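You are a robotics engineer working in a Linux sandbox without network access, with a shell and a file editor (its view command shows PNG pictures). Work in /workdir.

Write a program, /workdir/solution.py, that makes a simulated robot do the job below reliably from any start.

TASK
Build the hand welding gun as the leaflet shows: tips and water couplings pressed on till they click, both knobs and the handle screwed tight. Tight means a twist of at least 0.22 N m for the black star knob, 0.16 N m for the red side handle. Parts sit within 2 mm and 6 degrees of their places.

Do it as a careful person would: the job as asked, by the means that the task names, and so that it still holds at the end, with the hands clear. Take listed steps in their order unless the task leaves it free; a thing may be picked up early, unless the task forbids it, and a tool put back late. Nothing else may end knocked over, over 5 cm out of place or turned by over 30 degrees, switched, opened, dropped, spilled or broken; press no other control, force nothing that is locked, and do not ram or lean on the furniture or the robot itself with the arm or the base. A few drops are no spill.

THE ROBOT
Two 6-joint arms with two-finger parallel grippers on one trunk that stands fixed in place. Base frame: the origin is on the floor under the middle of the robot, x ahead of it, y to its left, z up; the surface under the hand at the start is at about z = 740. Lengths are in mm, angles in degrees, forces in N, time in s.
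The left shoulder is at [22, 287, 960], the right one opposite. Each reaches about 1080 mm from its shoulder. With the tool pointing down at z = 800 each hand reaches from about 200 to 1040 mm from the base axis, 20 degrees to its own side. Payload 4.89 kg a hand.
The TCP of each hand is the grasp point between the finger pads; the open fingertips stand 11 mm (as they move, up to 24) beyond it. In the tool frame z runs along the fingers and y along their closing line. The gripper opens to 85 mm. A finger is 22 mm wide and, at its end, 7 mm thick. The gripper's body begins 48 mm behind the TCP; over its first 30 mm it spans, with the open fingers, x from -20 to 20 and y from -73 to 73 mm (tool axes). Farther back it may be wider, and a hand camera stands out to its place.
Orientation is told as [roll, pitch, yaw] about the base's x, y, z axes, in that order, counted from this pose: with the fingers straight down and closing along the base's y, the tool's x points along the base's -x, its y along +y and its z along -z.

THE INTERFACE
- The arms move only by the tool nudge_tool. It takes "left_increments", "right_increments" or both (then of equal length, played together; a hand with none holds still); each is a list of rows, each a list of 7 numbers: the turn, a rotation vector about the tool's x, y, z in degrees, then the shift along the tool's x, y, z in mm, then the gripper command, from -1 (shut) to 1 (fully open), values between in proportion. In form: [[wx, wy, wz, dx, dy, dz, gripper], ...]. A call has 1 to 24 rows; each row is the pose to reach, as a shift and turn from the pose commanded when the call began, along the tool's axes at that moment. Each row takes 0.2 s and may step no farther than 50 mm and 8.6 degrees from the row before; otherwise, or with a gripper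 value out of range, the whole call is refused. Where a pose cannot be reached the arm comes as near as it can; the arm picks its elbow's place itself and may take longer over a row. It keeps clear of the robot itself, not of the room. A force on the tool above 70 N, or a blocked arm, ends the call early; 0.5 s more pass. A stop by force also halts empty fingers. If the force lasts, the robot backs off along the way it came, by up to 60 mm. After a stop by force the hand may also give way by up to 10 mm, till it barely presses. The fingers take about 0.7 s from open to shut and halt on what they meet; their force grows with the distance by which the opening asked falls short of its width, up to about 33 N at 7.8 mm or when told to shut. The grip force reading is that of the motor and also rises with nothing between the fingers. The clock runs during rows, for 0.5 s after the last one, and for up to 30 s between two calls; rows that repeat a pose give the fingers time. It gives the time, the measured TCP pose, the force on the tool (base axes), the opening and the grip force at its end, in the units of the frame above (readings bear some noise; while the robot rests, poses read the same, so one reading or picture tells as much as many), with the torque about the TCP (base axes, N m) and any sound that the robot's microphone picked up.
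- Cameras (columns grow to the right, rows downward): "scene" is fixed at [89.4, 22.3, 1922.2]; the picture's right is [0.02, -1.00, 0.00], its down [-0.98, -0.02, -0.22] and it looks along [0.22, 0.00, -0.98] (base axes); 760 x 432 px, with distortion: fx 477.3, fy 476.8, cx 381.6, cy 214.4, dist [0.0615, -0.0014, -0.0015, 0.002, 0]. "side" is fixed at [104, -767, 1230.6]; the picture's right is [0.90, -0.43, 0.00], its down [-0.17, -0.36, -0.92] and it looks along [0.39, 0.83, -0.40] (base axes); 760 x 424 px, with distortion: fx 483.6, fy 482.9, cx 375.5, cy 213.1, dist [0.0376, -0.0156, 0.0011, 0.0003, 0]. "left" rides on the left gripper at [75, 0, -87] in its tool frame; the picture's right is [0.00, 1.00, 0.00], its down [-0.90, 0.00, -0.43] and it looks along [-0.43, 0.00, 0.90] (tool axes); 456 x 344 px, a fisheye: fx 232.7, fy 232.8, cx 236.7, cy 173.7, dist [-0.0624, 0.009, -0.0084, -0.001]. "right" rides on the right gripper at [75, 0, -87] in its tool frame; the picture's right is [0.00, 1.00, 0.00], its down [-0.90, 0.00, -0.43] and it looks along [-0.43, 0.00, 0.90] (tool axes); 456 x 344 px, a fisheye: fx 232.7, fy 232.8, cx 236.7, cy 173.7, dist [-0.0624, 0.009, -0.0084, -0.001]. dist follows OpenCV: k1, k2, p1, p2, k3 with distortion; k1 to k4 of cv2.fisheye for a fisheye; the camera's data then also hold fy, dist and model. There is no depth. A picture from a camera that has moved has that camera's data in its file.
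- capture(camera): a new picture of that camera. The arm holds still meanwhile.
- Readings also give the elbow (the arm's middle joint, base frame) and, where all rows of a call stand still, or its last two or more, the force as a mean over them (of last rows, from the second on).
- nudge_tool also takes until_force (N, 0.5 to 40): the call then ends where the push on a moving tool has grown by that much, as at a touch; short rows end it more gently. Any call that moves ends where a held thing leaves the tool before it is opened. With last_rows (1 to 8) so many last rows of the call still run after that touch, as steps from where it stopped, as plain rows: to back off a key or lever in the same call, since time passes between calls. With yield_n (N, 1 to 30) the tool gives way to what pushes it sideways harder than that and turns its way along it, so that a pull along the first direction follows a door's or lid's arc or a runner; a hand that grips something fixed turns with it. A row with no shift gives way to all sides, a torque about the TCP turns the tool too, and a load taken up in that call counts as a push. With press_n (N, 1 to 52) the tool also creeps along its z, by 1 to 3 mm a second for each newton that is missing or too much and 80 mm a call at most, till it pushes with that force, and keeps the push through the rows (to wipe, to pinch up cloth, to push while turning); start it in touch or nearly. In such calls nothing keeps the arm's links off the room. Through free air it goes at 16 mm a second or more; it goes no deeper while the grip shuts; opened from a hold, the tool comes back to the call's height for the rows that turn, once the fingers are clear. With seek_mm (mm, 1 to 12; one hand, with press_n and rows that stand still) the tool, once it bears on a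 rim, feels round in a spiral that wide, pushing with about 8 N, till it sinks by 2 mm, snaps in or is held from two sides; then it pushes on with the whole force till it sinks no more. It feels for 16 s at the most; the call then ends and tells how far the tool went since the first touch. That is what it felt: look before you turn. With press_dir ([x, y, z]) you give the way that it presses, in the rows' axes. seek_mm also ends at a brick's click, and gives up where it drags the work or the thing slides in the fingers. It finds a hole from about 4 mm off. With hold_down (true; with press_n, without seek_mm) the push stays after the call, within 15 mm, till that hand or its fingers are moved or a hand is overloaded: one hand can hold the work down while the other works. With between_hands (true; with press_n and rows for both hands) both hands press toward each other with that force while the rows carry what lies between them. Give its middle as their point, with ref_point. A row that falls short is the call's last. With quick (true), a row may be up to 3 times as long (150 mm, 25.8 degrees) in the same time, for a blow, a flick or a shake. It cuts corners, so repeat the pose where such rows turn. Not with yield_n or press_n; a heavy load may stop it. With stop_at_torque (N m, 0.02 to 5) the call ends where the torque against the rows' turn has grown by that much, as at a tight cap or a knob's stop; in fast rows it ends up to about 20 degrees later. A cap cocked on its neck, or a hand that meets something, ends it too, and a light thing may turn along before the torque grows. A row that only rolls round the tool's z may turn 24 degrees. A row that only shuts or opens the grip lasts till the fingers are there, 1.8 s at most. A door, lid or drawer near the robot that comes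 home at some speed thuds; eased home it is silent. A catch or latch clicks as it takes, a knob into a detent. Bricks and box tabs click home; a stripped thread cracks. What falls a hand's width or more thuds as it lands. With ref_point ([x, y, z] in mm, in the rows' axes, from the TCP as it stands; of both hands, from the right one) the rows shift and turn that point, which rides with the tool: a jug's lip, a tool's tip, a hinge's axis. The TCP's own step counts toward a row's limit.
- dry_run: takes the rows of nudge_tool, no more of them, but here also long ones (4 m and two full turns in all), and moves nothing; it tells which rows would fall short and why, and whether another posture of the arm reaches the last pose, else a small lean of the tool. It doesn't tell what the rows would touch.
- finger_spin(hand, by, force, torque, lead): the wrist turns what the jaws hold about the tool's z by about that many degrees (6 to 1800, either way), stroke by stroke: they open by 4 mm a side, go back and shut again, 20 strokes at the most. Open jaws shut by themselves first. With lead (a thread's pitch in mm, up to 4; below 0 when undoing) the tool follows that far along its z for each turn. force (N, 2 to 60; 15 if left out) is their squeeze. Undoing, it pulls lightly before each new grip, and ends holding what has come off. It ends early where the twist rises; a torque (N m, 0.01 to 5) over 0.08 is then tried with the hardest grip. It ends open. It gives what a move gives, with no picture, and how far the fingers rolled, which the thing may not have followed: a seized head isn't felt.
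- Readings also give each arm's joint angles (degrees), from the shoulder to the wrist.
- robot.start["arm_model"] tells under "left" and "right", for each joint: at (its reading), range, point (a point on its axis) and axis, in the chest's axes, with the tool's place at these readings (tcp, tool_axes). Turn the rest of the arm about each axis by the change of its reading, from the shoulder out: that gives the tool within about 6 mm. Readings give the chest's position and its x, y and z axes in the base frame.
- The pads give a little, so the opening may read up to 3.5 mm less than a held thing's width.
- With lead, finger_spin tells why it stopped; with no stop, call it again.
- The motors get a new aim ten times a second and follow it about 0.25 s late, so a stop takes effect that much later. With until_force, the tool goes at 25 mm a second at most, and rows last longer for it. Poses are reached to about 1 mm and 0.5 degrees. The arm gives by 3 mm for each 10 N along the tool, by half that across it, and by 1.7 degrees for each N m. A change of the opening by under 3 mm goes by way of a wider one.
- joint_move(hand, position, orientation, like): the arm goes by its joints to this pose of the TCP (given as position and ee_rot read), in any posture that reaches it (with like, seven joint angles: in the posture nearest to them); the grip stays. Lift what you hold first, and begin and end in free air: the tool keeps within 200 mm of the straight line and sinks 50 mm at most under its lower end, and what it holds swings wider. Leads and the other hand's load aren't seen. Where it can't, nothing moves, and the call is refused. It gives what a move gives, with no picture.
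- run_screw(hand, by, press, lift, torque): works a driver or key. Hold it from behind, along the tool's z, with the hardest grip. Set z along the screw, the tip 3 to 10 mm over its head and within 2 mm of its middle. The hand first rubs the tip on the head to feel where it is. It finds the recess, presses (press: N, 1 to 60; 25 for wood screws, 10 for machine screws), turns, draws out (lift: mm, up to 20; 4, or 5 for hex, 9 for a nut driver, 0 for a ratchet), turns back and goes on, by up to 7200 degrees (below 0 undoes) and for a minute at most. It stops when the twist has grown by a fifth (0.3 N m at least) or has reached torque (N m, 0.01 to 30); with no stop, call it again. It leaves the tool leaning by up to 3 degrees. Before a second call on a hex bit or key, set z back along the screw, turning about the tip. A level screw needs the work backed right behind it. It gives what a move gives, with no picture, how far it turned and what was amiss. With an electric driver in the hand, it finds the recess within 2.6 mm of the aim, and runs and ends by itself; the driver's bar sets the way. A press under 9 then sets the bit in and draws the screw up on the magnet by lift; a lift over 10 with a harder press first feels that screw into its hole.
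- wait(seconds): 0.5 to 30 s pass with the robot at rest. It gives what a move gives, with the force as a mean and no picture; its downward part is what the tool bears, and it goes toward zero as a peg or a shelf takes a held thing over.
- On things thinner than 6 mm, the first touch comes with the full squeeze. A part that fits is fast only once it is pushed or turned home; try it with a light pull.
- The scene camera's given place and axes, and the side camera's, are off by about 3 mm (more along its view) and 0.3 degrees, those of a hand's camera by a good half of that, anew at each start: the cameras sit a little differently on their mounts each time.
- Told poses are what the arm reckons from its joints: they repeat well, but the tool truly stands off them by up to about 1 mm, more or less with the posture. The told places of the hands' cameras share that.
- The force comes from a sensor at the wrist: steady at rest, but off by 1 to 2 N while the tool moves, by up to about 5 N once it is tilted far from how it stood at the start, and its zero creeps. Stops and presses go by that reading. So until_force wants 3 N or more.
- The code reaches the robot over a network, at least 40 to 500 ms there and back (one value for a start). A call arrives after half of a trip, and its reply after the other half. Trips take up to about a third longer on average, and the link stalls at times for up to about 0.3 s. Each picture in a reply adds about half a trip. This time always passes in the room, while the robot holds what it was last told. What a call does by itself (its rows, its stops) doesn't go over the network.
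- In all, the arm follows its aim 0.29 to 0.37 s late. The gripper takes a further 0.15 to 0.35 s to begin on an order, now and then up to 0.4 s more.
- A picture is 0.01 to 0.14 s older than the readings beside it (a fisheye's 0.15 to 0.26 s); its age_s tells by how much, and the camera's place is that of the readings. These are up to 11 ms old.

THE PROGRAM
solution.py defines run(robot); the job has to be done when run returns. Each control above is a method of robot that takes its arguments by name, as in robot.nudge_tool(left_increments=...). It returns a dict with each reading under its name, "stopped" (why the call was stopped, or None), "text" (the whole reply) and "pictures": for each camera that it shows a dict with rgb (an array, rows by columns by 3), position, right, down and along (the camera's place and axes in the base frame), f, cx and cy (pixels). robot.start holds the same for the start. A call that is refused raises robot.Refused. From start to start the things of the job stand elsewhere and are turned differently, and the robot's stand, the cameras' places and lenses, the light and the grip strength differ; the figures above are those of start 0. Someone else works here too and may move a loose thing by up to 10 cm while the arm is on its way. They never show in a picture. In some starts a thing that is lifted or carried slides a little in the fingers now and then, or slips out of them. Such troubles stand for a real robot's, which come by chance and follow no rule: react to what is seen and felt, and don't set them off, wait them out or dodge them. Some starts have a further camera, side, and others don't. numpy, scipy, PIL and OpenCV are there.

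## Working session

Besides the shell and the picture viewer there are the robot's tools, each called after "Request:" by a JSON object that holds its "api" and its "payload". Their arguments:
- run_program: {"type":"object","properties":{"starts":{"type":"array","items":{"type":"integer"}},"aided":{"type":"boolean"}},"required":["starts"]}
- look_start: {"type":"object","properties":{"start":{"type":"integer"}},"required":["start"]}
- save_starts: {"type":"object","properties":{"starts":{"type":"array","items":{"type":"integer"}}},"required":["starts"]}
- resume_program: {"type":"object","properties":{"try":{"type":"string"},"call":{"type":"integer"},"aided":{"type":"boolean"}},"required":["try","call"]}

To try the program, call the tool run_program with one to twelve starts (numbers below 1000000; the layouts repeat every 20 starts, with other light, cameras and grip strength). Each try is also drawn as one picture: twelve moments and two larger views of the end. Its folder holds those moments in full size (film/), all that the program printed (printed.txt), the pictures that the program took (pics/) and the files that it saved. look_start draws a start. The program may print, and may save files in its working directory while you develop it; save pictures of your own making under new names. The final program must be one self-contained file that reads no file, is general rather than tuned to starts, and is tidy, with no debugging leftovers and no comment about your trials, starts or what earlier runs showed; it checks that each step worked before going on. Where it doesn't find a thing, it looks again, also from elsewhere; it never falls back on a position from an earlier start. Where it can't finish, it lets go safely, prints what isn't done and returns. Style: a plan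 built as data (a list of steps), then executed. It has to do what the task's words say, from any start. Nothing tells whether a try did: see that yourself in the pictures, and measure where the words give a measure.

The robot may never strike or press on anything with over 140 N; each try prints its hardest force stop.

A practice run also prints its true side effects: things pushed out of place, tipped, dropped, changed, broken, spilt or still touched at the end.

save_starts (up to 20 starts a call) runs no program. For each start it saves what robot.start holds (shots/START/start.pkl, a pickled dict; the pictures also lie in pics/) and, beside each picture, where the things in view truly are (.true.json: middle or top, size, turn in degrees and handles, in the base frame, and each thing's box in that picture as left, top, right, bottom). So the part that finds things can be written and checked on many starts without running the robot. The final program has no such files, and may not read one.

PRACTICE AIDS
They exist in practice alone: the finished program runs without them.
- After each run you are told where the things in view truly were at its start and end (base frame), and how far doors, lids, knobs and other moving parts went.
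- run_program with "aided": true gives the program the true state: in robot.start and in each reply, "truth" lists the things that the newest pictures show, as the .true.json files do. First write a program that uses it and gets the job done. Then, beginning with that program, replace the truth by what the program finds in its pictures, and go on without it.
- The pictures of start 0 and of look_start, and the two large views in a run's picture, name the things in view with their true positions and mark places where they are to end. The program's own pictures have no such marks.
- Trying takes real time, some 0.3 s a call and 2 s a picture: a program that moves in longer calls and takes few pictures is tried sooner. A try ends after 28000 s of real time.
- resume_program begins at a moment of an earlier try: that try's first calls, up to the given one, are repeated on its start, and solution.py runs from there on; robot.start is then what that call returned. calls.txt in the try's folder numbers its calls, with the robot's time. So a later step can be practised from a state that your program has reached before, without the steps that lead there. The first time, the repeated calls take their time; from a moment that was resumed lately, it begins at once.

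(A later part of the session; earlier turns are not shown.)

```bash
cd /workdir; cut -c1-260 runs/004_start0/log.txt | sed 's/T=\[[^]]*\]//' | head -120
```

```text
  #1 t=0.0 l p=[ 542.5  140.4 1056.7] r=[0.0, 0.0, 0.0] F=[0. 0. 0.]  w=85.1 g=0.1
  #1 t=0.0 r p=[ 605.5 -278.7 1103.7] r=[0.0, 0.0, -0.1] F=[0. 0. 0.]  w=85.1 g=0.1
  #2 t=3.2 r p=[ 399.9 -650.  1050.2] r=[0.0, -0.1, -0.1] F=[ 0.6  0.5 -0.1]  w=85.1 g=0.1
  #3 t=5.1 l p=[479.7 210.  950.4] r=[-0.1, 0.0, 0.0] F=[ 0.2 -0.1 -0.1]  w=85.1 g=0.0
  #4 t=7.4 l p=[599.9 100.1 798.8] r=[0.0, 0.0, 0.0] F=[-0.6 -0.5  0.1]  w=85.1 g=0.1
  #5 t=8.7 l p=[599.8 100.2 798.9] r=[0.0, 0.0, 0.0] F=[-0.1 -0.1  0.1]  w=85.1 g=0.0
  #6 t=9.9 l p=[599.8 100.2 798.8] r=[0.0, 0.0, 0.0] F=[ 0.  -0.3  0.1]  w=85.1 g=0.0
  #7 t=11.2 l p=[599.8 100.2 798.8] r=[0.0, 0.0, 0.0] F=[ 0.  -0.1  0.2]  w=85.1 g=0.2
  #8 t=12.5 l p=[599.8 100.2 798.8] r=[0.0, 0.0, 0.0] F=[ 0.  -0.1  0.2]  w=85.1 g=0.1
  #9 t=13.8 l p=[599.8 100.2 798.8] r=[0.0, 0.0, 0.0] F=[0.  0.  0.3]  w=85.1 g=0.1
  #10 t=15.1 l p=[598.8 100.4 799. ] r=[0.0, 0.0, 0.0] F=[0.3 0.1 0.2]  w=85.1 g=0.0
  #11 t=16.4 l p=[598.8 100.5 799. ] r=[0.0, 0.0, 0.0] F=[0.3 0.1 0.3]  w=85.1 g=0.1
  #12 t=17.6 l p=[598.8 100.5 799. ] r=[0.0, 0.0, 0.0] F=[ 0.3 -0.3  0.2]  w=85.1 g=0.0
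  #13 t=18.9 l p=[598.8 100.5 798.9] r=[0.0, 0.0, 0.0] F=[0.2 0.1 0.2]  w=85.1 g=0.0
  #14 t=20.2 l p=[598.8 100.4 799. ] r=[0.0, 0.0, 0.0] F=[0.3 0.1 0.5]  w=85.1 g=0.0
converge
  #15 t=21.9 l p=[603.  103.3 795.1] r=[0.0, 0.0, 20.1] F=[-0.2 -0.1  0.6]  w=85.1 g=0.0
  #16 t=23.2 l p=[603.  103.3 795.2] r=[0.0, 0.0, 20.0] F=[-0.2 -0.2  0.7]  w=85.1 g=0.1
  #17 t=24.5 l p=[603.1 102.  795. ] r=[0.0, 0.0, 20.0] F=[-0.1 -0.3  0.4]  w=85.1 g=0.2
  #18 t=25.8 l p=[603.2 103.2 795.1] r=[0.0, 0.0, 20.0] F=[-0.2 -0.4  0.1]  w=85.1 g=0.1
  #19 t=27.1 l p=[603.2 103.1 795.1] r=[0.0, 0.0, 20.0] F=[ 0.  -0.3 -0.3]  w=85.1 g=0.0
every row is in reach dict_keys(['stopped', 'text', 'every row is in reach', 'truth', 'pictures'])
every row is in reach dict_keys(['stopped', 'text', 'every row is in reach', 'truth', 'pictures'])
opening 85
  #22 t=29.3 l p=[599.6  99.8 774.6] r=[0.0, 0.1, -0.1] F=[-0.2 -0.1  0.2]  w=85.1 g=0.2
  #23 t=30.4 l p=[599.5  99.8 774.7] r=[0.0, 0.1, -0.1] F=[-0.2  0.1  0. ]  w=85.1 g=0.1
  view 0
  #25 t=34.4 l p=[600.1 100.7 750.5] r=[0.0, 0.1, -0.1] F=[ 0.  -0.4  0.5]  w=85.1 g=0.1 stopped in row 14 (left hand): the force on the tool changed by as much as was asked; the commanded pose now lies on the row's line, as far along as t
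  #26 t=36.1 l p=[600.1 100.7 750.6] r=[0.0, 0.1, -0.1] F=[ 0.  -0.2  0.2]  w=85.1 g=0.1
opening 40
  #27 t=37.4 l p=[600.1  99.3 775.4] r=[0.0, -0.1, -0.1] F=[ 0.  -0.4 -0.6]  w=40.3 g=0.0
  #28 t=38.5 l p=[600.1  99.3 775.2] r=[0.0, -0.1, -0.1] F=[-0.4 -0.1 -0.4]  w=40.3 g=0.1
  view 1
  #30 t=41.5 l p=[599.8  99.3 762.3] r=[0.0, 0.0, -0.1] F=[ 0.  -0.2  1. ]  w=40.3 g=0.0 stopped in row 9 (left hand): the force on the tool changed by as much as was asked; the commanded pose now lies on the row's line, as far along as the t
  #31 t=43.2 l p=[599.9  99.3 762.3] r=[0.0, -0.1, -0.1] F=[ 0.1 -0.3  0.7]  w=40.3 g=0.1
opening 20
  #32 t=45.1 l p=[599.7 100.6 774.7] r=[0.0, 0.0, 0.4] F=[-0.3 -0.1 -0.2]  w=19.6 g=0.1
  #33 t=46.2 l p=[599.7 100.6 774.7] r=[0.0, -0.1, 0.4] F=[-0.1 -0.1 -0.5]  w=19.6 g=0.0
  view 2
  #35 t=49.0 l p=[600.5 100.2 764.2] r=[0.0, 0.0, 0.3] F=[-0.1 -0.4  0.6]  w=19.6 g=0.0 stopped in row 8 (left hand): the force on the tool changed by as much as was asked; the commanded pose now lies on the row's line, as far along as the
  #36 t=50.7 l p=[600.5 100.2 764.2] r=[0.0, 0.0, 0.3] F=[-0.1 -0.1  0.7]  w=19.6 g=0.1
opening 0
  #37 t=52.0 l p=[599.4 100.  774.7] r=[0.0, 0.0, -0.2] F=[-0.3 -0.1 -0.3]  w=0.0 g=27.0
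  #38 t=53.1 l p=[599.4 100.1 774.6] r=[0.0, 0.0, -0.2] F=[-0.4  0.   0. ]  w=0.0 g=26.5
  view 3
  #40 t=55.8 l p=[599.4 100.2 763.7] r=[0.0, 0.0, -0.2] F=[ 0.1 -0.3  0.9]  w=0.0 g=26.8 stopped in row 8 (left hand): the force on the tool changed by as much as was asked; the commanded pose now lies on the row's line, as far along as the t
  #41 t=57.5 l p=[600.2 100.2 763.7] r=[0.0, 0.0, -0.2] F=[-0.1 -0.2  0.7]  w=0.0 g=26.5
  #42 t=59.5 l p=[599.6  99.2 900. ] r=[0.3, 0.1, -0.2] F=[-0.3 -0.2 -0.1]  w=85.1 g=0.1
  #43 t=61.6 l p=[479.6 209.6 949.3] r=[-0.2, 0.1, 0.3] F=[-0.3 -0.7  0.2]  w=85.1 g=0.1
ik [  8.58   2.42 127.74 130.16  89.99   8.61]
  #44 t=63.0 l p=[453.2 225.6 890.1] r=[-0.2, -0.4, -0.2] F=[ 0.2 -0.7  0.8]  w=85.1 g=0.1
[  8.4   2.2   0.  128.  130.6  89.9   8.2]
  view 4
ik [ -3.72  -2.01 132.13 127.74  80.26  76.11]
  #46 t=67.1 l p=[445.5 269.  890.1] r=[0.2, 9.8, 80.1] F=[ 0.3 -0.9 -0.2]  w=85.1 g=0.1
[ -3.5  -1.9   0.  131.9 127.5  80.5  76.4]
  view 5
ik [ 14.58   6.31 121.8  121.08  97.11 135.04]
  #48 t=70.2 l p=[445.3 212.9 890.1] r=[0.2, -10.0, 120.0] F=[-0.2  0.1  0.4]  w=85.1 g=0.1
[ 14.4   6.3   0.  121.7 120.9  96.9 134.9]
  view 6
ik [ 17.37  19.23 103.53 104.18  97.56 -21.36]
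  #50 t=75.9 l p=[489.8 180.7 890.3] r=[0.4, 16.4, -20.8] F=[-0.6 -0.2 -0.2]  w=85.1 g=0.1
  #51 t=77.6 l p=[494.3 176.9 889.3] r=[0.0, 19.8, -40.0] F=[-0.4 -0.5  0. ]  w=85.1 g=0.0
[ 17.4  19.1   0.  103.9 104.5  97.5 -21.4]
  view 7
ik [ 10.92   1.85 128.34 130.19  90.01 -69.05]
  #53 t=80.7 l p=[440.9 210.  890. ] r=[-0.1, -0.1, -79.6] F=[ 0.  -0.8  0.1]  w=85.1 g=0.0
[ 10.9   1.9   0.  128.2 130.   89.9 -68.7]
  view 8
ik [ 20.82   1.97 129.5  133.07  99.89 -99.28]
  #55 t=83.6 l p=[415.4 186.2 890.3] r=[0.0, 10.1, -120.1] F=[ 0.   0.1 -0.1]  w=85.1 g=0.0
[ 20.9   1.9   0.  129.4 133.  100.  -99.4]
  view 9
calib [ 0.49  1.42 -1.5   0.15  0.08  0.35  0.31 -0.47 -0.28  0.    0.   -0.45] 0.804186980262534
[495.24 169.65 739.91] -90.4620710445957 0.7369505290271577
[495.33 169.77 739.68] -90.47074102990732 0.8455166164484973
[495.23 169.65 739.43] -90.52892301213718 0.7725185648048001
[495.38 170.02 739.7 ] -90.42476424853928 0.8399252701363725
[495.46 169.75 739.76] -90.44880101901144 0.8474427960117855
[495.27 169.94 739.61] -90.39034757879816 0.8352309458037782
  #57 t=89.1 l p=[ 401.   650.6 1049.9] r=[0.0, 0.2, 0.0] F=[-0.3 -1.1  0. ]  w=85.1 g=0.1
  #58 t=94.4 r p=[479.4 210.1 949.9] r=[-0.2, 0.0, -0.1] F=[ 0.5 -0.5 -0.3]  w=85.1 g=0.0
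  #59 t=95.5 r p=[480.3 210.  949.6] r=[0.0, 0.0, -0.1] F=[ 0.1  0.  -0.1]  w=85.1 g=0.0
ik [ 48.45  41.19  70.95 112.16  90.02  48.43]
  #60 t=97.0 r p=[452.5 225.  889.9] r=[0.0, 0.0, -0.1] F=[0.5 0.5 0. ]  w=85.1 g=0.1
[ 48.5  41.2   0.   71.  112.2  90.   48.5]
  view 10
ik [ 52.44  52.15  49.18  92.47  94.59 -27.22]
  #62 t=101.0 r p=[445.8 269.2 889.8] r=[0.0, 9.7, 80.2] F=[ 0.3  0.3 -0.1]  w=85.1 g=0.0
[ 52.4  52.    0.   49.6  92.9  94.6 -27.4]
  view 11
ik [ 45.    37.27  79.13 119.02  80.32 -74.8 ]
  #64 t=104.2 r p=[445.  212.2 890.9] r=[0.2, -10.0, 120.1] F=[ 0.  -0.5  0. ]  w=85.1 g=0.0
[ 45.   37.3   0.   78.8 118.5  80.3 -74.9]
  view 12
ik [ 37.02  39.3   75.31 109.94  70.56  76.2 ]
  #66 t=109.8 r p=[489.  181.3 889.5] r=[0.2, 16.4, -21.0] F=[-0.6  0.1  0.2]  w=85.1 g=0.0
  #67 t=111.5 r p=[495.8 176.7 890.2] r=[-0.1, 19.8, -39.8] F=[ 0.1 -0.6  0.3]  w=85.1 g=0.1
[ 37.   39.4   0.   75.1 109.7  70.8  76. ]
  view 13
ik [ 48.42  38.7   75.32 114.    90.02 128.4 ]
  #69 t=114.6 r p=[440.1 210.3 890.7] r=[0.0, 0.2, -80.0] F=[ 0.6  0.2 -0.1]  w=85.1 g=0.1
[ 48.4  38.6   0.   75.4 114.1  89.8 128.4]
  view 14
ik [ 47.91  30.99  91.89 132.64  87.92 168.07]
  #71 t=117.4 r p=[415.1 186.3 889.6] r=[0.2, 10.0, -119.9] F=[ 0.2  0.3 -0.6]  w=85.1 g=0.1
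[ 48.   31.    0.   91.9 132.8  88.1 168.1]
  view 15
calib [ 0.02 -0.26 -2.7   0.12  0.28 -0.46 -0.31 -0.81  0.19  0.    0.    0.36] 0.8060889595202694
[494.87 170.43 740.49] -89.64465125775091 0.7784758481002433
[494.95 170.37 740.4 ] -89.65498111148217 0.83741518533903
[494.98 170.36 739.61] -89.75493749718588 0.7831095737266265
[494.98 170.71 739.87] -89.58231099119286 0.8624365319822216
[494.96 170.22 740.34] -89.67616479431422 0.8227024243643443
[495.02 170.25 740.48] -89.60992595183556 0.8499566614959335
  #73 t=123.7 r p=[ 399.9 -650.5 1049.5] r=[0.2, 0.4, -0.1] F=[ 0.6  0.4 -0.2]  w=85.1 g=0.0
  #74 t=124.8 r p=[ 399.9 -649.5 1049.9] r=[0.0, -0.1, -0.2] F=[ 0.6  0.4 -0.1]  w=85.1 g=0.2
```

```bash
cd /workdir && ls -la . src dev runs && cat src/a_head.py src/b_shape.py
```

```text
.:
total 10200
drwxr-xr-x  9 agent agent    4096 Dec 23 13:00 .
drwxr-xr-x 22 root  root     4096 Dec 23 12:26 ..
drwxr-xr-x  2 agent agent    4096 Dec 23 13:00 __pycache__
drwxr-xr-x  2 agent agent    4096 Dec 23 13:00 dev
-rw-r--r--  1 agent agent 2852950 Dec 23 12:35 m0.png
-rw-r--r--  1 agent agent 2777945 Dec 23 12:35 m1.png
drwxr-xr-x  2 agent agent    4096 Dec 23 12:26 pics
drwxr-xr-x  5 agent agent    4096 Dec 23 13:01 runs
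drwxr-xr-x 22 agent agent    4096 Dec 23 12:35 shots
-rw-r--r--  1 agent agent   28583 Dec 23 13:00 solution.py
drwxr-xr-x  2 agent agent    4096 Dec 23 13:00 src
drwxr-xr-x  3 agent agent    4096 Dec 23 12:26 start0
-rw-r--r--  1 agent agent  765175 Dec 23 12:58 t.png
-rw-r--r--  1 agent agent 3171160 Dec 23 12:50 t2.png
-rw-r--r--  1 agent agent  800508 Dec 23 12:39 t3.png

dev:
total 30008
drwxr-xr-x 2 agent agent     4096 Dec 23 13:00 .
drwxr-xr-x 9 agent agent     4096 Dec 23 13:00 ..
-rw-r--r-- 1 agent agent      516 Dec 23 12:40 all.py
-rw-r--r-- 1 agent agent     2242 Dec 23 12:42 base.py
-rw-r--r-- 1 agent agent     2059 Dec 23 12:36 cam.py
-rw-r--r-- 1 agent agent     1104 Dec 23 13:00 debug.py
-rw-r--r-- 1 agent agent     1642 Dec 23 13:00 e1.py
-rw-r--r-- 1 agent agent     2452 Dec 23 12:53 fitjig.py
-rw-r--r-- 1 agent agent      925 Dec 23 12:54 fitjig2.py
-rw-r--r-- 1 agent agent      267 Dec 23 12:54 fitjig3.py
-rw-r--r-- 1 agent agent     2113 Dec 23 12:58 fitp2.py
-rw-r--r-- 1 agent agent     1398 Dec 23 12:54 fitparts.py
-rw-r--r-- 1 agent agent     6123 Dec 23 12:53 fw.py
-rw-r--r-- 1 agent agent      936 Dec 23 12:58 fw2.py
-rw-r--r-- 1 agent agent     3022 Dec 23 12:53 jigpar.pkl
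-rw-r--r-- 1 agent agent     5164 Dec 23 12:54 jigpar2.pkl
-rw-r--r-- 1 agent agent      870 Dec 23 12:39 leaf.py
-rwxr-xr-x 1 agent agent      185 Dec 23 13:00 mk.sh
-rw-r--r-- 1 agent agent      562 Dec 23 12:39 mont.py
-rw-r--r-- 1 agent agent     1560 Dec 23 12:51 sheet.py
-rw-r--r-- 1 agent agent      251 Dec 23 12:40 truth.py
-rw-r--r-- 1 agent agent 30631356 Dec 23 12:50 views0.pkl

runs:
total 20
drwxr-xr-x 5 agent agent 4096 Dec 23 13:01 .
drwxr-xr-x 9 agent agent 4096 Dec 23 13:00 ..
drwxr-xr-x 4 agent agent 4096 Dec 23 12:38 002_start0
drwxr-xr-x 4 agent agent 4096 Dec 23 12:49 003_start0
drwxr-xr-x 5 agent agent 4096 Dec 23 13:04 004_start0

src:
total 44
drwxr-xr-x 2 agent agent 4096 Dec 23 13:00 .
drwxr-xr-x 9 agent agent 4096 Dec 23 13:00 ..
-rw-r--r-- 1 agent agent 1430 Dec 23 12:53 a_head.py
-rw-r--r-- 1 agent agent 5238 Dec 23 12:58 b_shape.py
-rw-r--r-- 1 agent agent 7158 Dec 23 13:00 c_models.py
-rw-r--r-- 1 agent agent 6397 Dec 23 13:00 d_vision.py
-rw-r--r-- 1 agent agent 5614 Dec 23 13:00 f_arm.py
import itertools

import cv2
import numpy as np
from scipy import ndimage
from scipy.spatial.transform import Rotation

TABLE = 740.0                       # height of the bench top
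UP = np.array([0.0, 0.0, 1.0])


# ------------------------------------------------------------------ poses

def turn(vector):
    """Rotation matrix of a rotation vector in degrees."""
    return Rotation.from_rotvec(np.asarray(vector, float), degrees=True).as_matrix()


def turn_of(matrix):
    return Rotation.from_matrix(matrix[:3, :3]).as_rotvec(degrees=True)


def pose(position=(0, 0, 0), rotation=None):
    out = np.eye(4)
    out[:3, 3] = position
    if rotation is not None:
        out[:3, :3] = rotation
    return out


def flat(x, y, z, yaw=0.0):
    return pose((x, y, z), turn((0, 0, yaw)))


def step(six):
    """Pose of a shift (mm) and a rotation vector (degrees)."""
    return pose(six[:3], turn(six[3:]))


def inverse(frame):
    return pose(-frame[:3, :3].T @ frame[:3, 3], frame[:3, :3].T)


def apply(frame, points):
    return np.asarray(points, float) @ frame[:3, :3].T + frame[:3, 3]


def shifted(frame, by):
    return pose(frame[:3, 3] + by, frame[:3, :3])


def yaw_of(frame):
    return float(np.degrees(np.arctan2(frame[1, 0], frame[0, 0])))


def unit(vector):
    return vector / np.maximum(np.linalg.norm(vector, axis=-1, keepdims=True), 1e-9)


def wrap(angle):
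    return (angle + 180.0) % 360.0 - 180.0


# ------------------------------------------------------------------ solid models

def rectangle(x0, x1, y0, y1):
    return [(x0, y0), (x1, y0), (x1, y1), (x0, y1)]


def arc(x, y, radius, start=0.0, end=360.0, count=12):
    angles = np.radians(np.linspace(start, end, count, endpoint=end - start != 360))
    return [(x + radius * np.cos(a), y + radius * np.sin(a)) for a in angles]


def across(axis):
    """Two unit vectors square to an axis and to each other."""
    first = unit(np.cross(axis, (0, 1, 0) if abs(axis[1]) < 0.9 else (1, 0, 0)))
    return first, np.cross(axis, first)


class Shape:
    """A rigid thing: the edges a camera sees, and convex solids that hide and collide."""

    def __init__(self):
        self.points, self.tangents = np.zeros((0, 3)), np.zeros((0, 3))
        self.rods = []              # cylinders, whose outline depends on the viewpoint
        self.solids = []            # (normals, offsets, corners)
        self.patches = []           # (point, colour name) on faces

    def _add(self, points, tangents):
        self.points = np.vstack([self.points, points])
        self.tangents = np.vstack([self.tangents, tangents])

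    def line(self, corners, z, spacing=3.0):
        for a, b in zip(corners, corners[1:]):
            a, b = np.array([*a, z], float), np.array([*b, z], float)
            count = max(1, round(np.linalg.norm(b - a) / spacing))
            along = (np.arange(count)[:, None] + 0.5) / count
            self._add(a + along * (b - a), np.tile(unit(b - a), (count, 1)))

    def ring(self, centre, radius, axis=UP, count=24):
        u, v = across(np.asarray(axis, float))
        angles = np.arange(count)[:, None] * 2 * np.pi / count
        self._add(centre + radius * (np.cos(angles) * u + np.sin(angles) * v),
                  np.cos(angles) * v - np.sin(angles) * u)

    def solid(self, outline, z0, z1, frame=None):
        """A prism on a convex, anticlockwise outline."""
        frame = np.eye(4) if frame is None else frame
        outline = np.array(outline, float)
        sides = np.roll(outline, -1, 0) - outline
        normals = unit(np.c_[sides[:, 1], -sides[:, 0], np.zeros(len(sides))])
        offsets = np.r_[(normals[:, :2] * outline).sum(1), z1, -z0]
        normals = np.vstack([normals, UP, -UP]) @ frame[:3, :3].T
        corners = [(x, y, z) for x, y in outline for z in (z0, z1)]
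        self.solids.append((normals, offsets + normals @ frame[:3, 3], apply(frame, corners)))

    def block(self, x0, x1, y0, y1, z0, z1, rounded=1.0, spacing=3.0):
        self.solid(rectangle(x0, x1, y0, y1), z0, z1)
        for y in (y0, y1):
            self.line([(x0 + rounded, y), (x1 - rounded, y)], z1, spacing)
        for x in (x0, x1):
            self.line([(x, y0 + rounded), (x, y1 - rounded)], z1, spacing)

    def rod(self, start, end, radius, rims="", bore=0.0, samples=4):
        """A cylinder; rims names the ends that show a circle: 's'tart, 'e'nd."""
        start, end = np.array(start, float), np.array(end, float)
        axis = unit(end - start)
        self.solid(arc(0, 0, radius), 0, np.linalg.norm(end - start),
                   pose(start, np.array([*across(axis), axis]).T))
        if samples:
            self.rods.append((start + axis, end - axis, radius, samples))
        for name, centre in (("s", start), ("e", end)):
            if name in rims:
                self.ring(centre, radius, axis)
                if bore:
                    self.ring(centre, bore, axis, 16)

    def post(self, x, y, radius, z0, z1, rims="", bore=0.0, samples=4):
        self.rod((x, y, z0), (x, y, z1), radius, rims, bore, samples)

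    def paint(self, colour, outline, z):
        self.patches += [((x, y, z), colour) for x, y in outline]

    def edges(self, eye):
        """Edge points and their directions, as seen from eye."""
        points, tangents = [self.points], [self.tangents]
        for start, end, radius, samples in self.rods:
            axis = unit(end - start)
            out = eye - start - axis * ((eye - start) @ axis)
            near = min(1.0, radius / max(np.linalg.norm(out), 1e-6))
            for side in (1, -1):
                rim = near * unit(out) + side * np.sqrt(1 - near ** 2) * np.cross(axis, unit(out))
                points.append(np.linspace(start, end, samples) + radius * rim)
                tangents.append(np.tile(axis, (samples, 1)))
        return np.vstack(points), np.vstack(tangents)

    def hides(self, points, eye, margin=-0.6):
        """Which points lie behind a solid, each solid grown by margin."""
        hidden = np.zeros(len(points), bool)
        for normals, offsets, _ in self.solids:
            rate = (eye - points) @ normals.T
            rate[np.abs(rate) < 1e-9] = 1e-9
            t = (offsets + margin - points @ normals.T) / rate
            hidden |= np.where(rate < 0, t, 0).max(1) < np.where(rate > 0, t, 1).min(1).clip(max=1)
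        return hidden

    def distance(self, points):
        """About how far each point lies outside the shape."""
        return np.min([(points @ normals.T - offsets).max(1) for normals, offsets, _ in self.solids], 0)

    def corners(self):
        return np.vstack([corners for _, _, corners in self.solids])
```

```bash
cd /workdir && cat src/c_models.py src/d_vision.py
```

```text
# ------------------------------------------------------------------ the jig and the parts
# The gun's frame has its origin on the bench under the pivot pin, x toward the tips and
# y toward the long arm's side. Each part's frame has its origin at the middle of its underside.

PIVOT, STUD_PLAIN, STUD_THREADED = (0, 0), (-35, -110), (15, -110)
STUD_BUS, STUD_ARM = (41, -57), (41, 0)
POST, ARM_EYE = (-83, -130), (-83, 0)
SOCKET_BLUE, SOCKET_RED, STUD_HANDLE = (-157, -107), (-157, -67), (-157, -12)
STUB_X = 119.0                      # the stubs that take the tips
DECK = 36.0                         # height of the gun's base plate


def jig_shape():
    s = Shape()
    s.block(-192, 70.8, -141.8, 21.1, 25, DECK - 0.3, rounded=14, spacing=5)
    s.solid(rectangle(-215, 97, -135, 33), 0, 13)
    s.block(78.8, 91, -125, 15, 13, 40, rounded=3, spacing=5)
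    s.block(-124, 35.5, -119.8, -100.2, DECK, 40, rounded=2, spacing=5)
    s.block(-124, 27, -67.1, -46.9, DECK, 41, rounded=2, spacing=5)
    s.block(26.8, 68.7, -68.1, -45.9, DECK, 57, rounded=2)
    s.block(-71.2, -54.8, -8.2, 8.2, DECK, 41, rounded=2)
    s.solid(rectangle(-190, -124, -123, 13), DECK, 82)
    for socket in (SOCKET_BLUE, SOCKET_RED):
        s.post(*socket, 8.8, 82, 92.6, "e", 5.4, samples=0)
        s.ring((*socket, 82.7), 13.85)
    s.post(*STUD_HANDLE, 3.6, 82, 93, samples=3)
    s.post(*POST, 9.75, DECK + 3, 57.8, "e", 4.6)
    s.post(*PIVOT, 5.8, DECK, 48, samples=3)
    s.post(*PIVOT, 3.85, 54, 102.5, samples=10)
    s.post(*STUD_PLAIN, 3.85, 41, 86, samples=10)
    s.post(*STUD_THREADED, 3.85, 41, 102.5, samples=10)
    s.post(*STUD_BUS, 3.85, 57, 75)
    for y in (-110, -57):
        s.paint("copper", [(x, y + side) for x in range(-115, 30, 6) for side in (-5, 5)], 40)
    s.paint("red", arc(*SOCKET_RED, 11.5), 82.7)
    s.paint("blue", arc(*SOCKET_BLUE, 11.5), 82.7)
    return s


def bush_shape():
    s = Shape()
    s.post(0, 0, 15, 0, 5, "e", samples=0)
    s.post(0, 0, 8.9, 5, 21, "e", 6.8)
    s.paint("brass", arc(0, 0, 12), 5)
    return s


def long_arm_shape():
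    s = Shape()
    for k in (1, -1):
        s.line([(-93, k * 8.7), (-21.8, k * 8.7), (-5, k * 14.8)], 16)
        s.line([(5, k * 14.8), (21.8, k * 8.7), (128, k * 8.7)], 16)
    for x in (-93.8, 129.3):
        s.line([(x, -7.5), (x, 7.5)], 16)
    s.solid(rectangle(-93.8, 129.3, -8.7, 8.7), 0, 16)
    s.solid([(-22, -8.7), (0, -15.5), (22, -8.7), (22, 8.7), (0, 15.5), (-22, 8.7)], 0, 16)
    s.ring((0, 0, 16), 9.8)
    s.ring((*ARM_EYE, 16), 4.75, count=16)
    s.post(*STUD_ARM, 3.8, 16, 34, samples=4)
    s.solid(arc(*STUD_ARM, 2.5), 34, 40)
    s.rod((STUB_X, -9, 8), (STUB_X, -25, 8), 5.5, samples=0)
    s.paint("copper", [(x, 0) for x in (*range(-72, -14, 6), *range(16, 30, 6), *range(56, 126, 6))], 16)
    s.paint("copper", [(STUB_X, -14), (STUB_X, -20), (0, 12.5), (0, -12.5)], 13)
    return s


def short_arm_shape():
    s = Shape()
    s.block(-65.8, 115.1, -8.7, 8.7, 0, 15.8, rounded=2)
    for x in (0, -50):
        s.ring((x, 0, 16), 4.75, count=16)
    s.rod((STUB_X - 15, 9, 8), (STUB_X - 15, 25, 8), 5.5, samples=0)
    s.paint("copper", [(x, 0) for x in (-60, *range(-40, -8, 6), *range(10, 112, 6))], 16)
    s.paint("copper", [(STUB_X - 15, 14), (STUB_X - 15, 20)], 13)
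    return s


def cylinder_shape():
    s = Shape()
    s.post(65, 0, 10.2, 12, 22, "e", 4.4, samples=0)
    s.ring((-65, 0, 22), 4.4, count=16)
    s.line([(-50, 10.6), *arc(-65, 0, 10.6, 90, 270, 9), (-50, -10.6)], 22)
    s.solid(rectangle(-75, -47, -10.6, 10.6), 12, 22)
    s.rod((-33, 0, 17), (21, 0, 17), 15.2, samples=12)
    s.rod((36, 0, 17), (55, 0, 17), 3.6)
    for x in (-40, 28):
        s.solid(rectangle(x - 7, x + 7, -17, 17), 0, 34)
        s.post(x, 0, 4, 34, 39.3, "e", samples=0)
        s.paint("navy", [(x + dx, y) for dx in (-3, 3) for y in (-12, -8, 8, 12)], 34)
        s.paint("brass", [(x, 0)], 39)
    return s


def pin_shape():
    s = Shape()
    s.post(0, 0, 3.9, 0, 21)
    s.post(0, 0, 8.9, 21, 36, "e")
    s.paint("steel", [(0, 0), *arc(0, 0, 5, count=6)], 36)
    return s


def shunt_shape():
    s = Shape()
    for y in (-28.5, 28.5):
        s.block(-11.6, 15.9, y - 9.8, y + 9.8, 0, 14, rounded=1.5)
        s.ring((0, y, 14), 4.7, count=16)
        s.paint("copper", [(x, y + side) for x in (-8, 8, 12) for side in (-6, 6)], 14)
    for radius in (24, 32.1):
        s.line(arc(16, 0, radius, -80, 80, 25), 14)
    for a in range(-90, 90, 30):
        s.solid(arc(16, 0, 32.1, a, a + 30, 3) + arc(16, 0, 24, a + 30, a, 2), 0, 14)
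    s.paint("copper", arc(16, 0, 28, -80, 80, 14), 14)
    return s


def tube_shape(radius, height, colour):
    s = Shape()
    s.post(0, 0, radius, 0, height, "e", 4.6)
    s.paint(colour, arc(0, 0, radius / 2 + 2.3), height)
    return s


def plate_shape():
    s = Shape()
    rim = [*arc(0, 55, 15, 90, 162, 5), *arc(-35, -55, 15, 162, 270, 7), *arc(15, -55, 15, 270, 334, 5),
           *arc(41, -2, 15, 334, 360, 3), *arc(41, 55, 15, 0, 90, 6)]
    s.solid(rim, 0, 5)
    s.line(rim + rim[:1], 5, 4)
    for x, y in (PIVOT, STUD_PLAIN, STUD_THREADED):
        s.ring((x, y + 55, 5), 4.6, count=16)
    s.solid(rectangle(-9, 29, -7, 7), 5, 37)
    s.paint("yellow", [(x + y * 0.25, y) for x in (-14, 0, 14, 28) for y in (-40, -25, 25, 40)], 5)
    return s


def knob_shape():
    s = Shape()
    s.post(0, 0, 9, 0, 8, samples=0)
    s.solid(arc(0, 0, 16, count=6), 8, 22)
    s.ring((0, 0, 22), 4.8, count=16)
    for a in range(0, 360, 60):
        x, y = 12.8 * np.cos(np.radians(a)), 12.8 * np.sin(np.radians(a))
        s.line(arc(x, y, 4.8, a - 75, a + 75, 7), 21)
    s.paint("black", arc(0, 0, 10), 22)
    return s


def tip_shape():
    """Axis z, from the mouth to the nose."""
    s = Shape()
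    s.post(0, 0, 8, 0, 16, "s", 5, samples=8)
    s.solid(arc(0, 0, 6), 16, 22)
    s.paint("copper", [(0, 0)], 6)
    s.paint("copper", [(0, 0)], 12)
    return s


def coupling_shape(colour):
    s = Shape()
    s.post(0, 0, 4.8, 0, 12)
    s.post(0, 0, 9.8, 12, 33, "e", samples=6)
    s.post(0, 0, 4.4, 33, 46, "e")
    s.paint(colour, arc(0, 0, 7.5), 33)
    return s


def handle_shape():
    s = Shape()
    s.post(0, 0, 17.5, 0, 6, "e", samples=0)
    s.post(0, 0, 13.5, 6, 85, "e", samples=14)
    s.paint("red", [(0, 0), *arc(0, 0, 8, count=6)], 85)
    return s


def reach_of_fingers(opening):
    """How far the fingertips stand beyond the TCP."""
    return np.sqrt(57.5 ** 2 - (opening / 2 - 5.7) ** 2) - 33.2


def gripper_boxes(opening):
    """The hand as boxes (x0, x1, y0, y1, z0, z1) in the tool's frame; fingers first, camera last."""
    tip, inner = reach_of_fingers(opening), opening / 2
    finger = [(11, inner, inner + 7.5, tip - 20, tip),
              (11, inner, inner + 13, tip - 38, tip - 20),
              (14, inner + 2, inner + 31, tip - 58, tip - 38),
              (20, min(inner + 2, 12), max(inner + 31, 62), -80, tip - 48)]
    boxes = [(-x, x, *sorted((k * y0, k * y1)), z0, z1) for x, y0, y1, z0, z1 in finger for k in (1, -1)]
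    return boxes + [(-30, 30, -40, 40, -90, -62), (-42, 42, -42, 42, -200, -80), (40, 95, -20, 20, -115, -70)]


# ------------------------------------------------------------------ pictures

class View:
    """One picture of a hand's fisheye camera, with the place it was taken from."""

    def __init__(self, picture, tool, opening, mount):
        self.rgb = np.asarray(picture["rgb"], np.float32)
        self.focal = np.array([picture["f"], picture["fy"]])
        self.centre = np.array([picture["cx"], picture["cy"]])
        self.lens = np.r_[np.asarray(picture["dist"], float)[::-1], 1.0]
        axes = np.array([picture["right"], picture["down"], picture["along"]], float).T
        self.told = pose(picture["position"], Rotation.from_matrix(axes).as_matrix())
        self.tool, self.opening = tool, opening
        self.remount(mount)

    def remount(self, mount):
        self.frame = self.told @ mount
        self.eye = self.frame[:3, 3]
        height, width = self.rgb.shape[:2]
        clear = np.zeros((height, width), np.uint8)
        cv2.circle(clear, (width // 2, height // 2), int(0.485 * width), 1, -1)
        clear[:4] = clear[-4:] = 0
        for x0, x1, y0, y1, z0, z1 in gripper_boxes(self.opening)[:-2]:
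            corners = np.array(list(itertools.product((x0 - 1, x1 + 1), (y0 - 1, y1 + 1), (z0, z1 + 1))))
            outline = cv2.convexHull(self.project(apply(self.tool, corners)).astype(np.int32))
            cv2.fillConvexPoly(clear, outline, 0)
        self.clear = clear

    def pixels(self, local):
        """Pixels of points given in the camera's axes."""
        off_axis = np.hypot(local[..., 0], local[..., 1]) + 1e-9
        angle = np.minimum(np.arctan2(off_axis, local[..., 2]), 1.5)
        scale = angle * np.polyval(self.lens, angle ** 2) / off_axis
        return local[..., :2] * scale[..., None] * self.focal + self.centre

    def project(self, points):
        return self.pixels(apply(inverse(self.frame), points))

    def shows(self, pixels):
        return sample(self.clear, pixels, cv2.INTER_NEAREST) > 0

    def edge_offsets(self, pixels, normals, reach):
        """How far along each normal the likeliest edge lies, and how distinct it is (0 to 1)."""
        along = np.arange(-reach - 1.5, reach + 1.51, 0.5)
        lines = pixels[:, None] + along[None, :, None] * normals[:, None]
        sideways = (normals[:, ::-1] * (-1, 1))[:, None]
        profile = sum(sample(self.rgb, lines + k * sideways, cv2.INTER_CUBIC) for k in (-1, 0, 1)) / 3
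        slope = np.linalg.norm(profile[:, 3:] - profile[:, :-3], axis=2) / 1.5
        along = (along[3:] + along[:-3]) / 2
        before, here, after = slope[:, :-2], slope[:, 1:-1], slope[:, 2:]
        merit = np.where((here >= after) & (here > before),
                         here ** 0.7 * np.exp(-(along[1:-1] / reach) ** 2), 0)
        best = np.arange(len(pixels)), merit.argmax(1)
        a, b, c = before[best], here[best], after[best]
        found = merit[best] > 0
        offsets = along[1:-1][best[1]] + 0.25 * (a - c) / np.minimum(a - 2 * b + c, -1e-6)
        return np.where(found, offsets, 0), found * b ** 2 / (b ** 2 + 12.0 ** 2)


def sample(image, pixels, how=cv2.INTER_LINEAR):
    grid = np.asarray(pixels, np.float32)
    if grid.ndim == 2:
        return cv2.remap(image, grid[None], None, how)[0]
    return cv2.remap(image, grid, None, how)


def visible_edges(shape, view, local, blockers):
    """The edge points that a view shows of a shape at pose local (in the camera's axes)."""
    eye = inverse(local)[:3, 3]
    points, tangents = shape.edges(eye)
    pixels = view.pixels(apply(local, points))
    keep = view.shows(pixels) & (np.abs((unit(eye - points) * tangents).sum(1)) < 0.95)
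    keep[keep] = ~shape.hides(points[keep], eye)
    for other, place in blockers:
        into = inverse(place) @ view.frame
        keep[keep] = ~other.hides(apply(into @ local, points[keep]), into[:3, 3], 0.5)
    points, tangents, pixels = points[keep], tangents[keep], pixels[keep]
    direction = unit(view.pixels(apply(local, points + 0.1 * tangents)) - pixels)
    return points, pixels, direction[:, ::-1] * (1, -1)


def adjust(shape, views, local_pose, sigma, reaches, blockers=()):
    """Finds the numbers for which local_pose(view, numbers) lays the shape on the pictures' edges.

    sigma tells how far each number may be from zero. Also gives the share of the edges that
    are borne out by the pictures.
    """
    sigma = np.asarray(sigma, float)
    free = np.flatnonzero(sigma)
    numbers, support = np.zeros(len(sigma)), 0.0
    stiffness = (0.6 / sigma[free]) ** 2
    for reach in reaches:
        slopes, misses, weights = [], [], []
        for view in views:
            points, pixels, normals = visible_edges(shape, view, local_pose(view, numbers), blockers)
            if len(points) == 0:
                continue
            offsets, distinct = view.edge_offsets(pixels, normals, reach)
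            moved = [view.pixels(apply(local_pose(view, numbers + 0.01 * np.eye(len(sigma))[k]), points))
                     for k in free]
            slopes.append(((np.array(moved) - pixels) * normals).sum(2).T / 0.01)
            misses.append(offsets)
            weights.append(distinct)
        if sum(map(len, misses)) < 12:
            return numbers, 0.0
        slopes, misses, weights = np.vstack(slopes), np.concatenate(misses), np.concatenate(weights)
        change = np.zeros(len(free))
        for softness in (1.0, 0.6, 0.4, 0.3, 0.25, 0.25):
            weight = weights / (1 + ((misses - slopes @ change) / (softness * reach)) ** 2)
            change = np.linalg.solve(slopes.T @ (slopes * weight[:, None]) + np.diag(stiffness),
                                     slopes.T @ (weight * misses) - stiffness * numbers[free])
        numbers[free] += change
        support = float(np.mean(weights * np.exp(-(misses - slopes @ change) ** 2)))
    return numbers, support


ON_BENCH = (8, 8, 0, 0, 0, 15)


def fit(shape, guess, views, sigma=ON_BENCH, reaches=(5, 4, 3, 2, 1.5), about=None, blockers=()):
    """The pose near guess that suits the pictures best, and its support; sigma is in about's axes."""
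    about = pose(guess[:3, 3]) if about is None else about
    relative = inverse(about) @ guess
    numbers, support = adjust(shape, views, lambda view, n: inverse(view.frame) @ about @ step(n) @ relative,
                              sigma, reaches, blockers)
    return about @ step(numbers) @ relative, support
```

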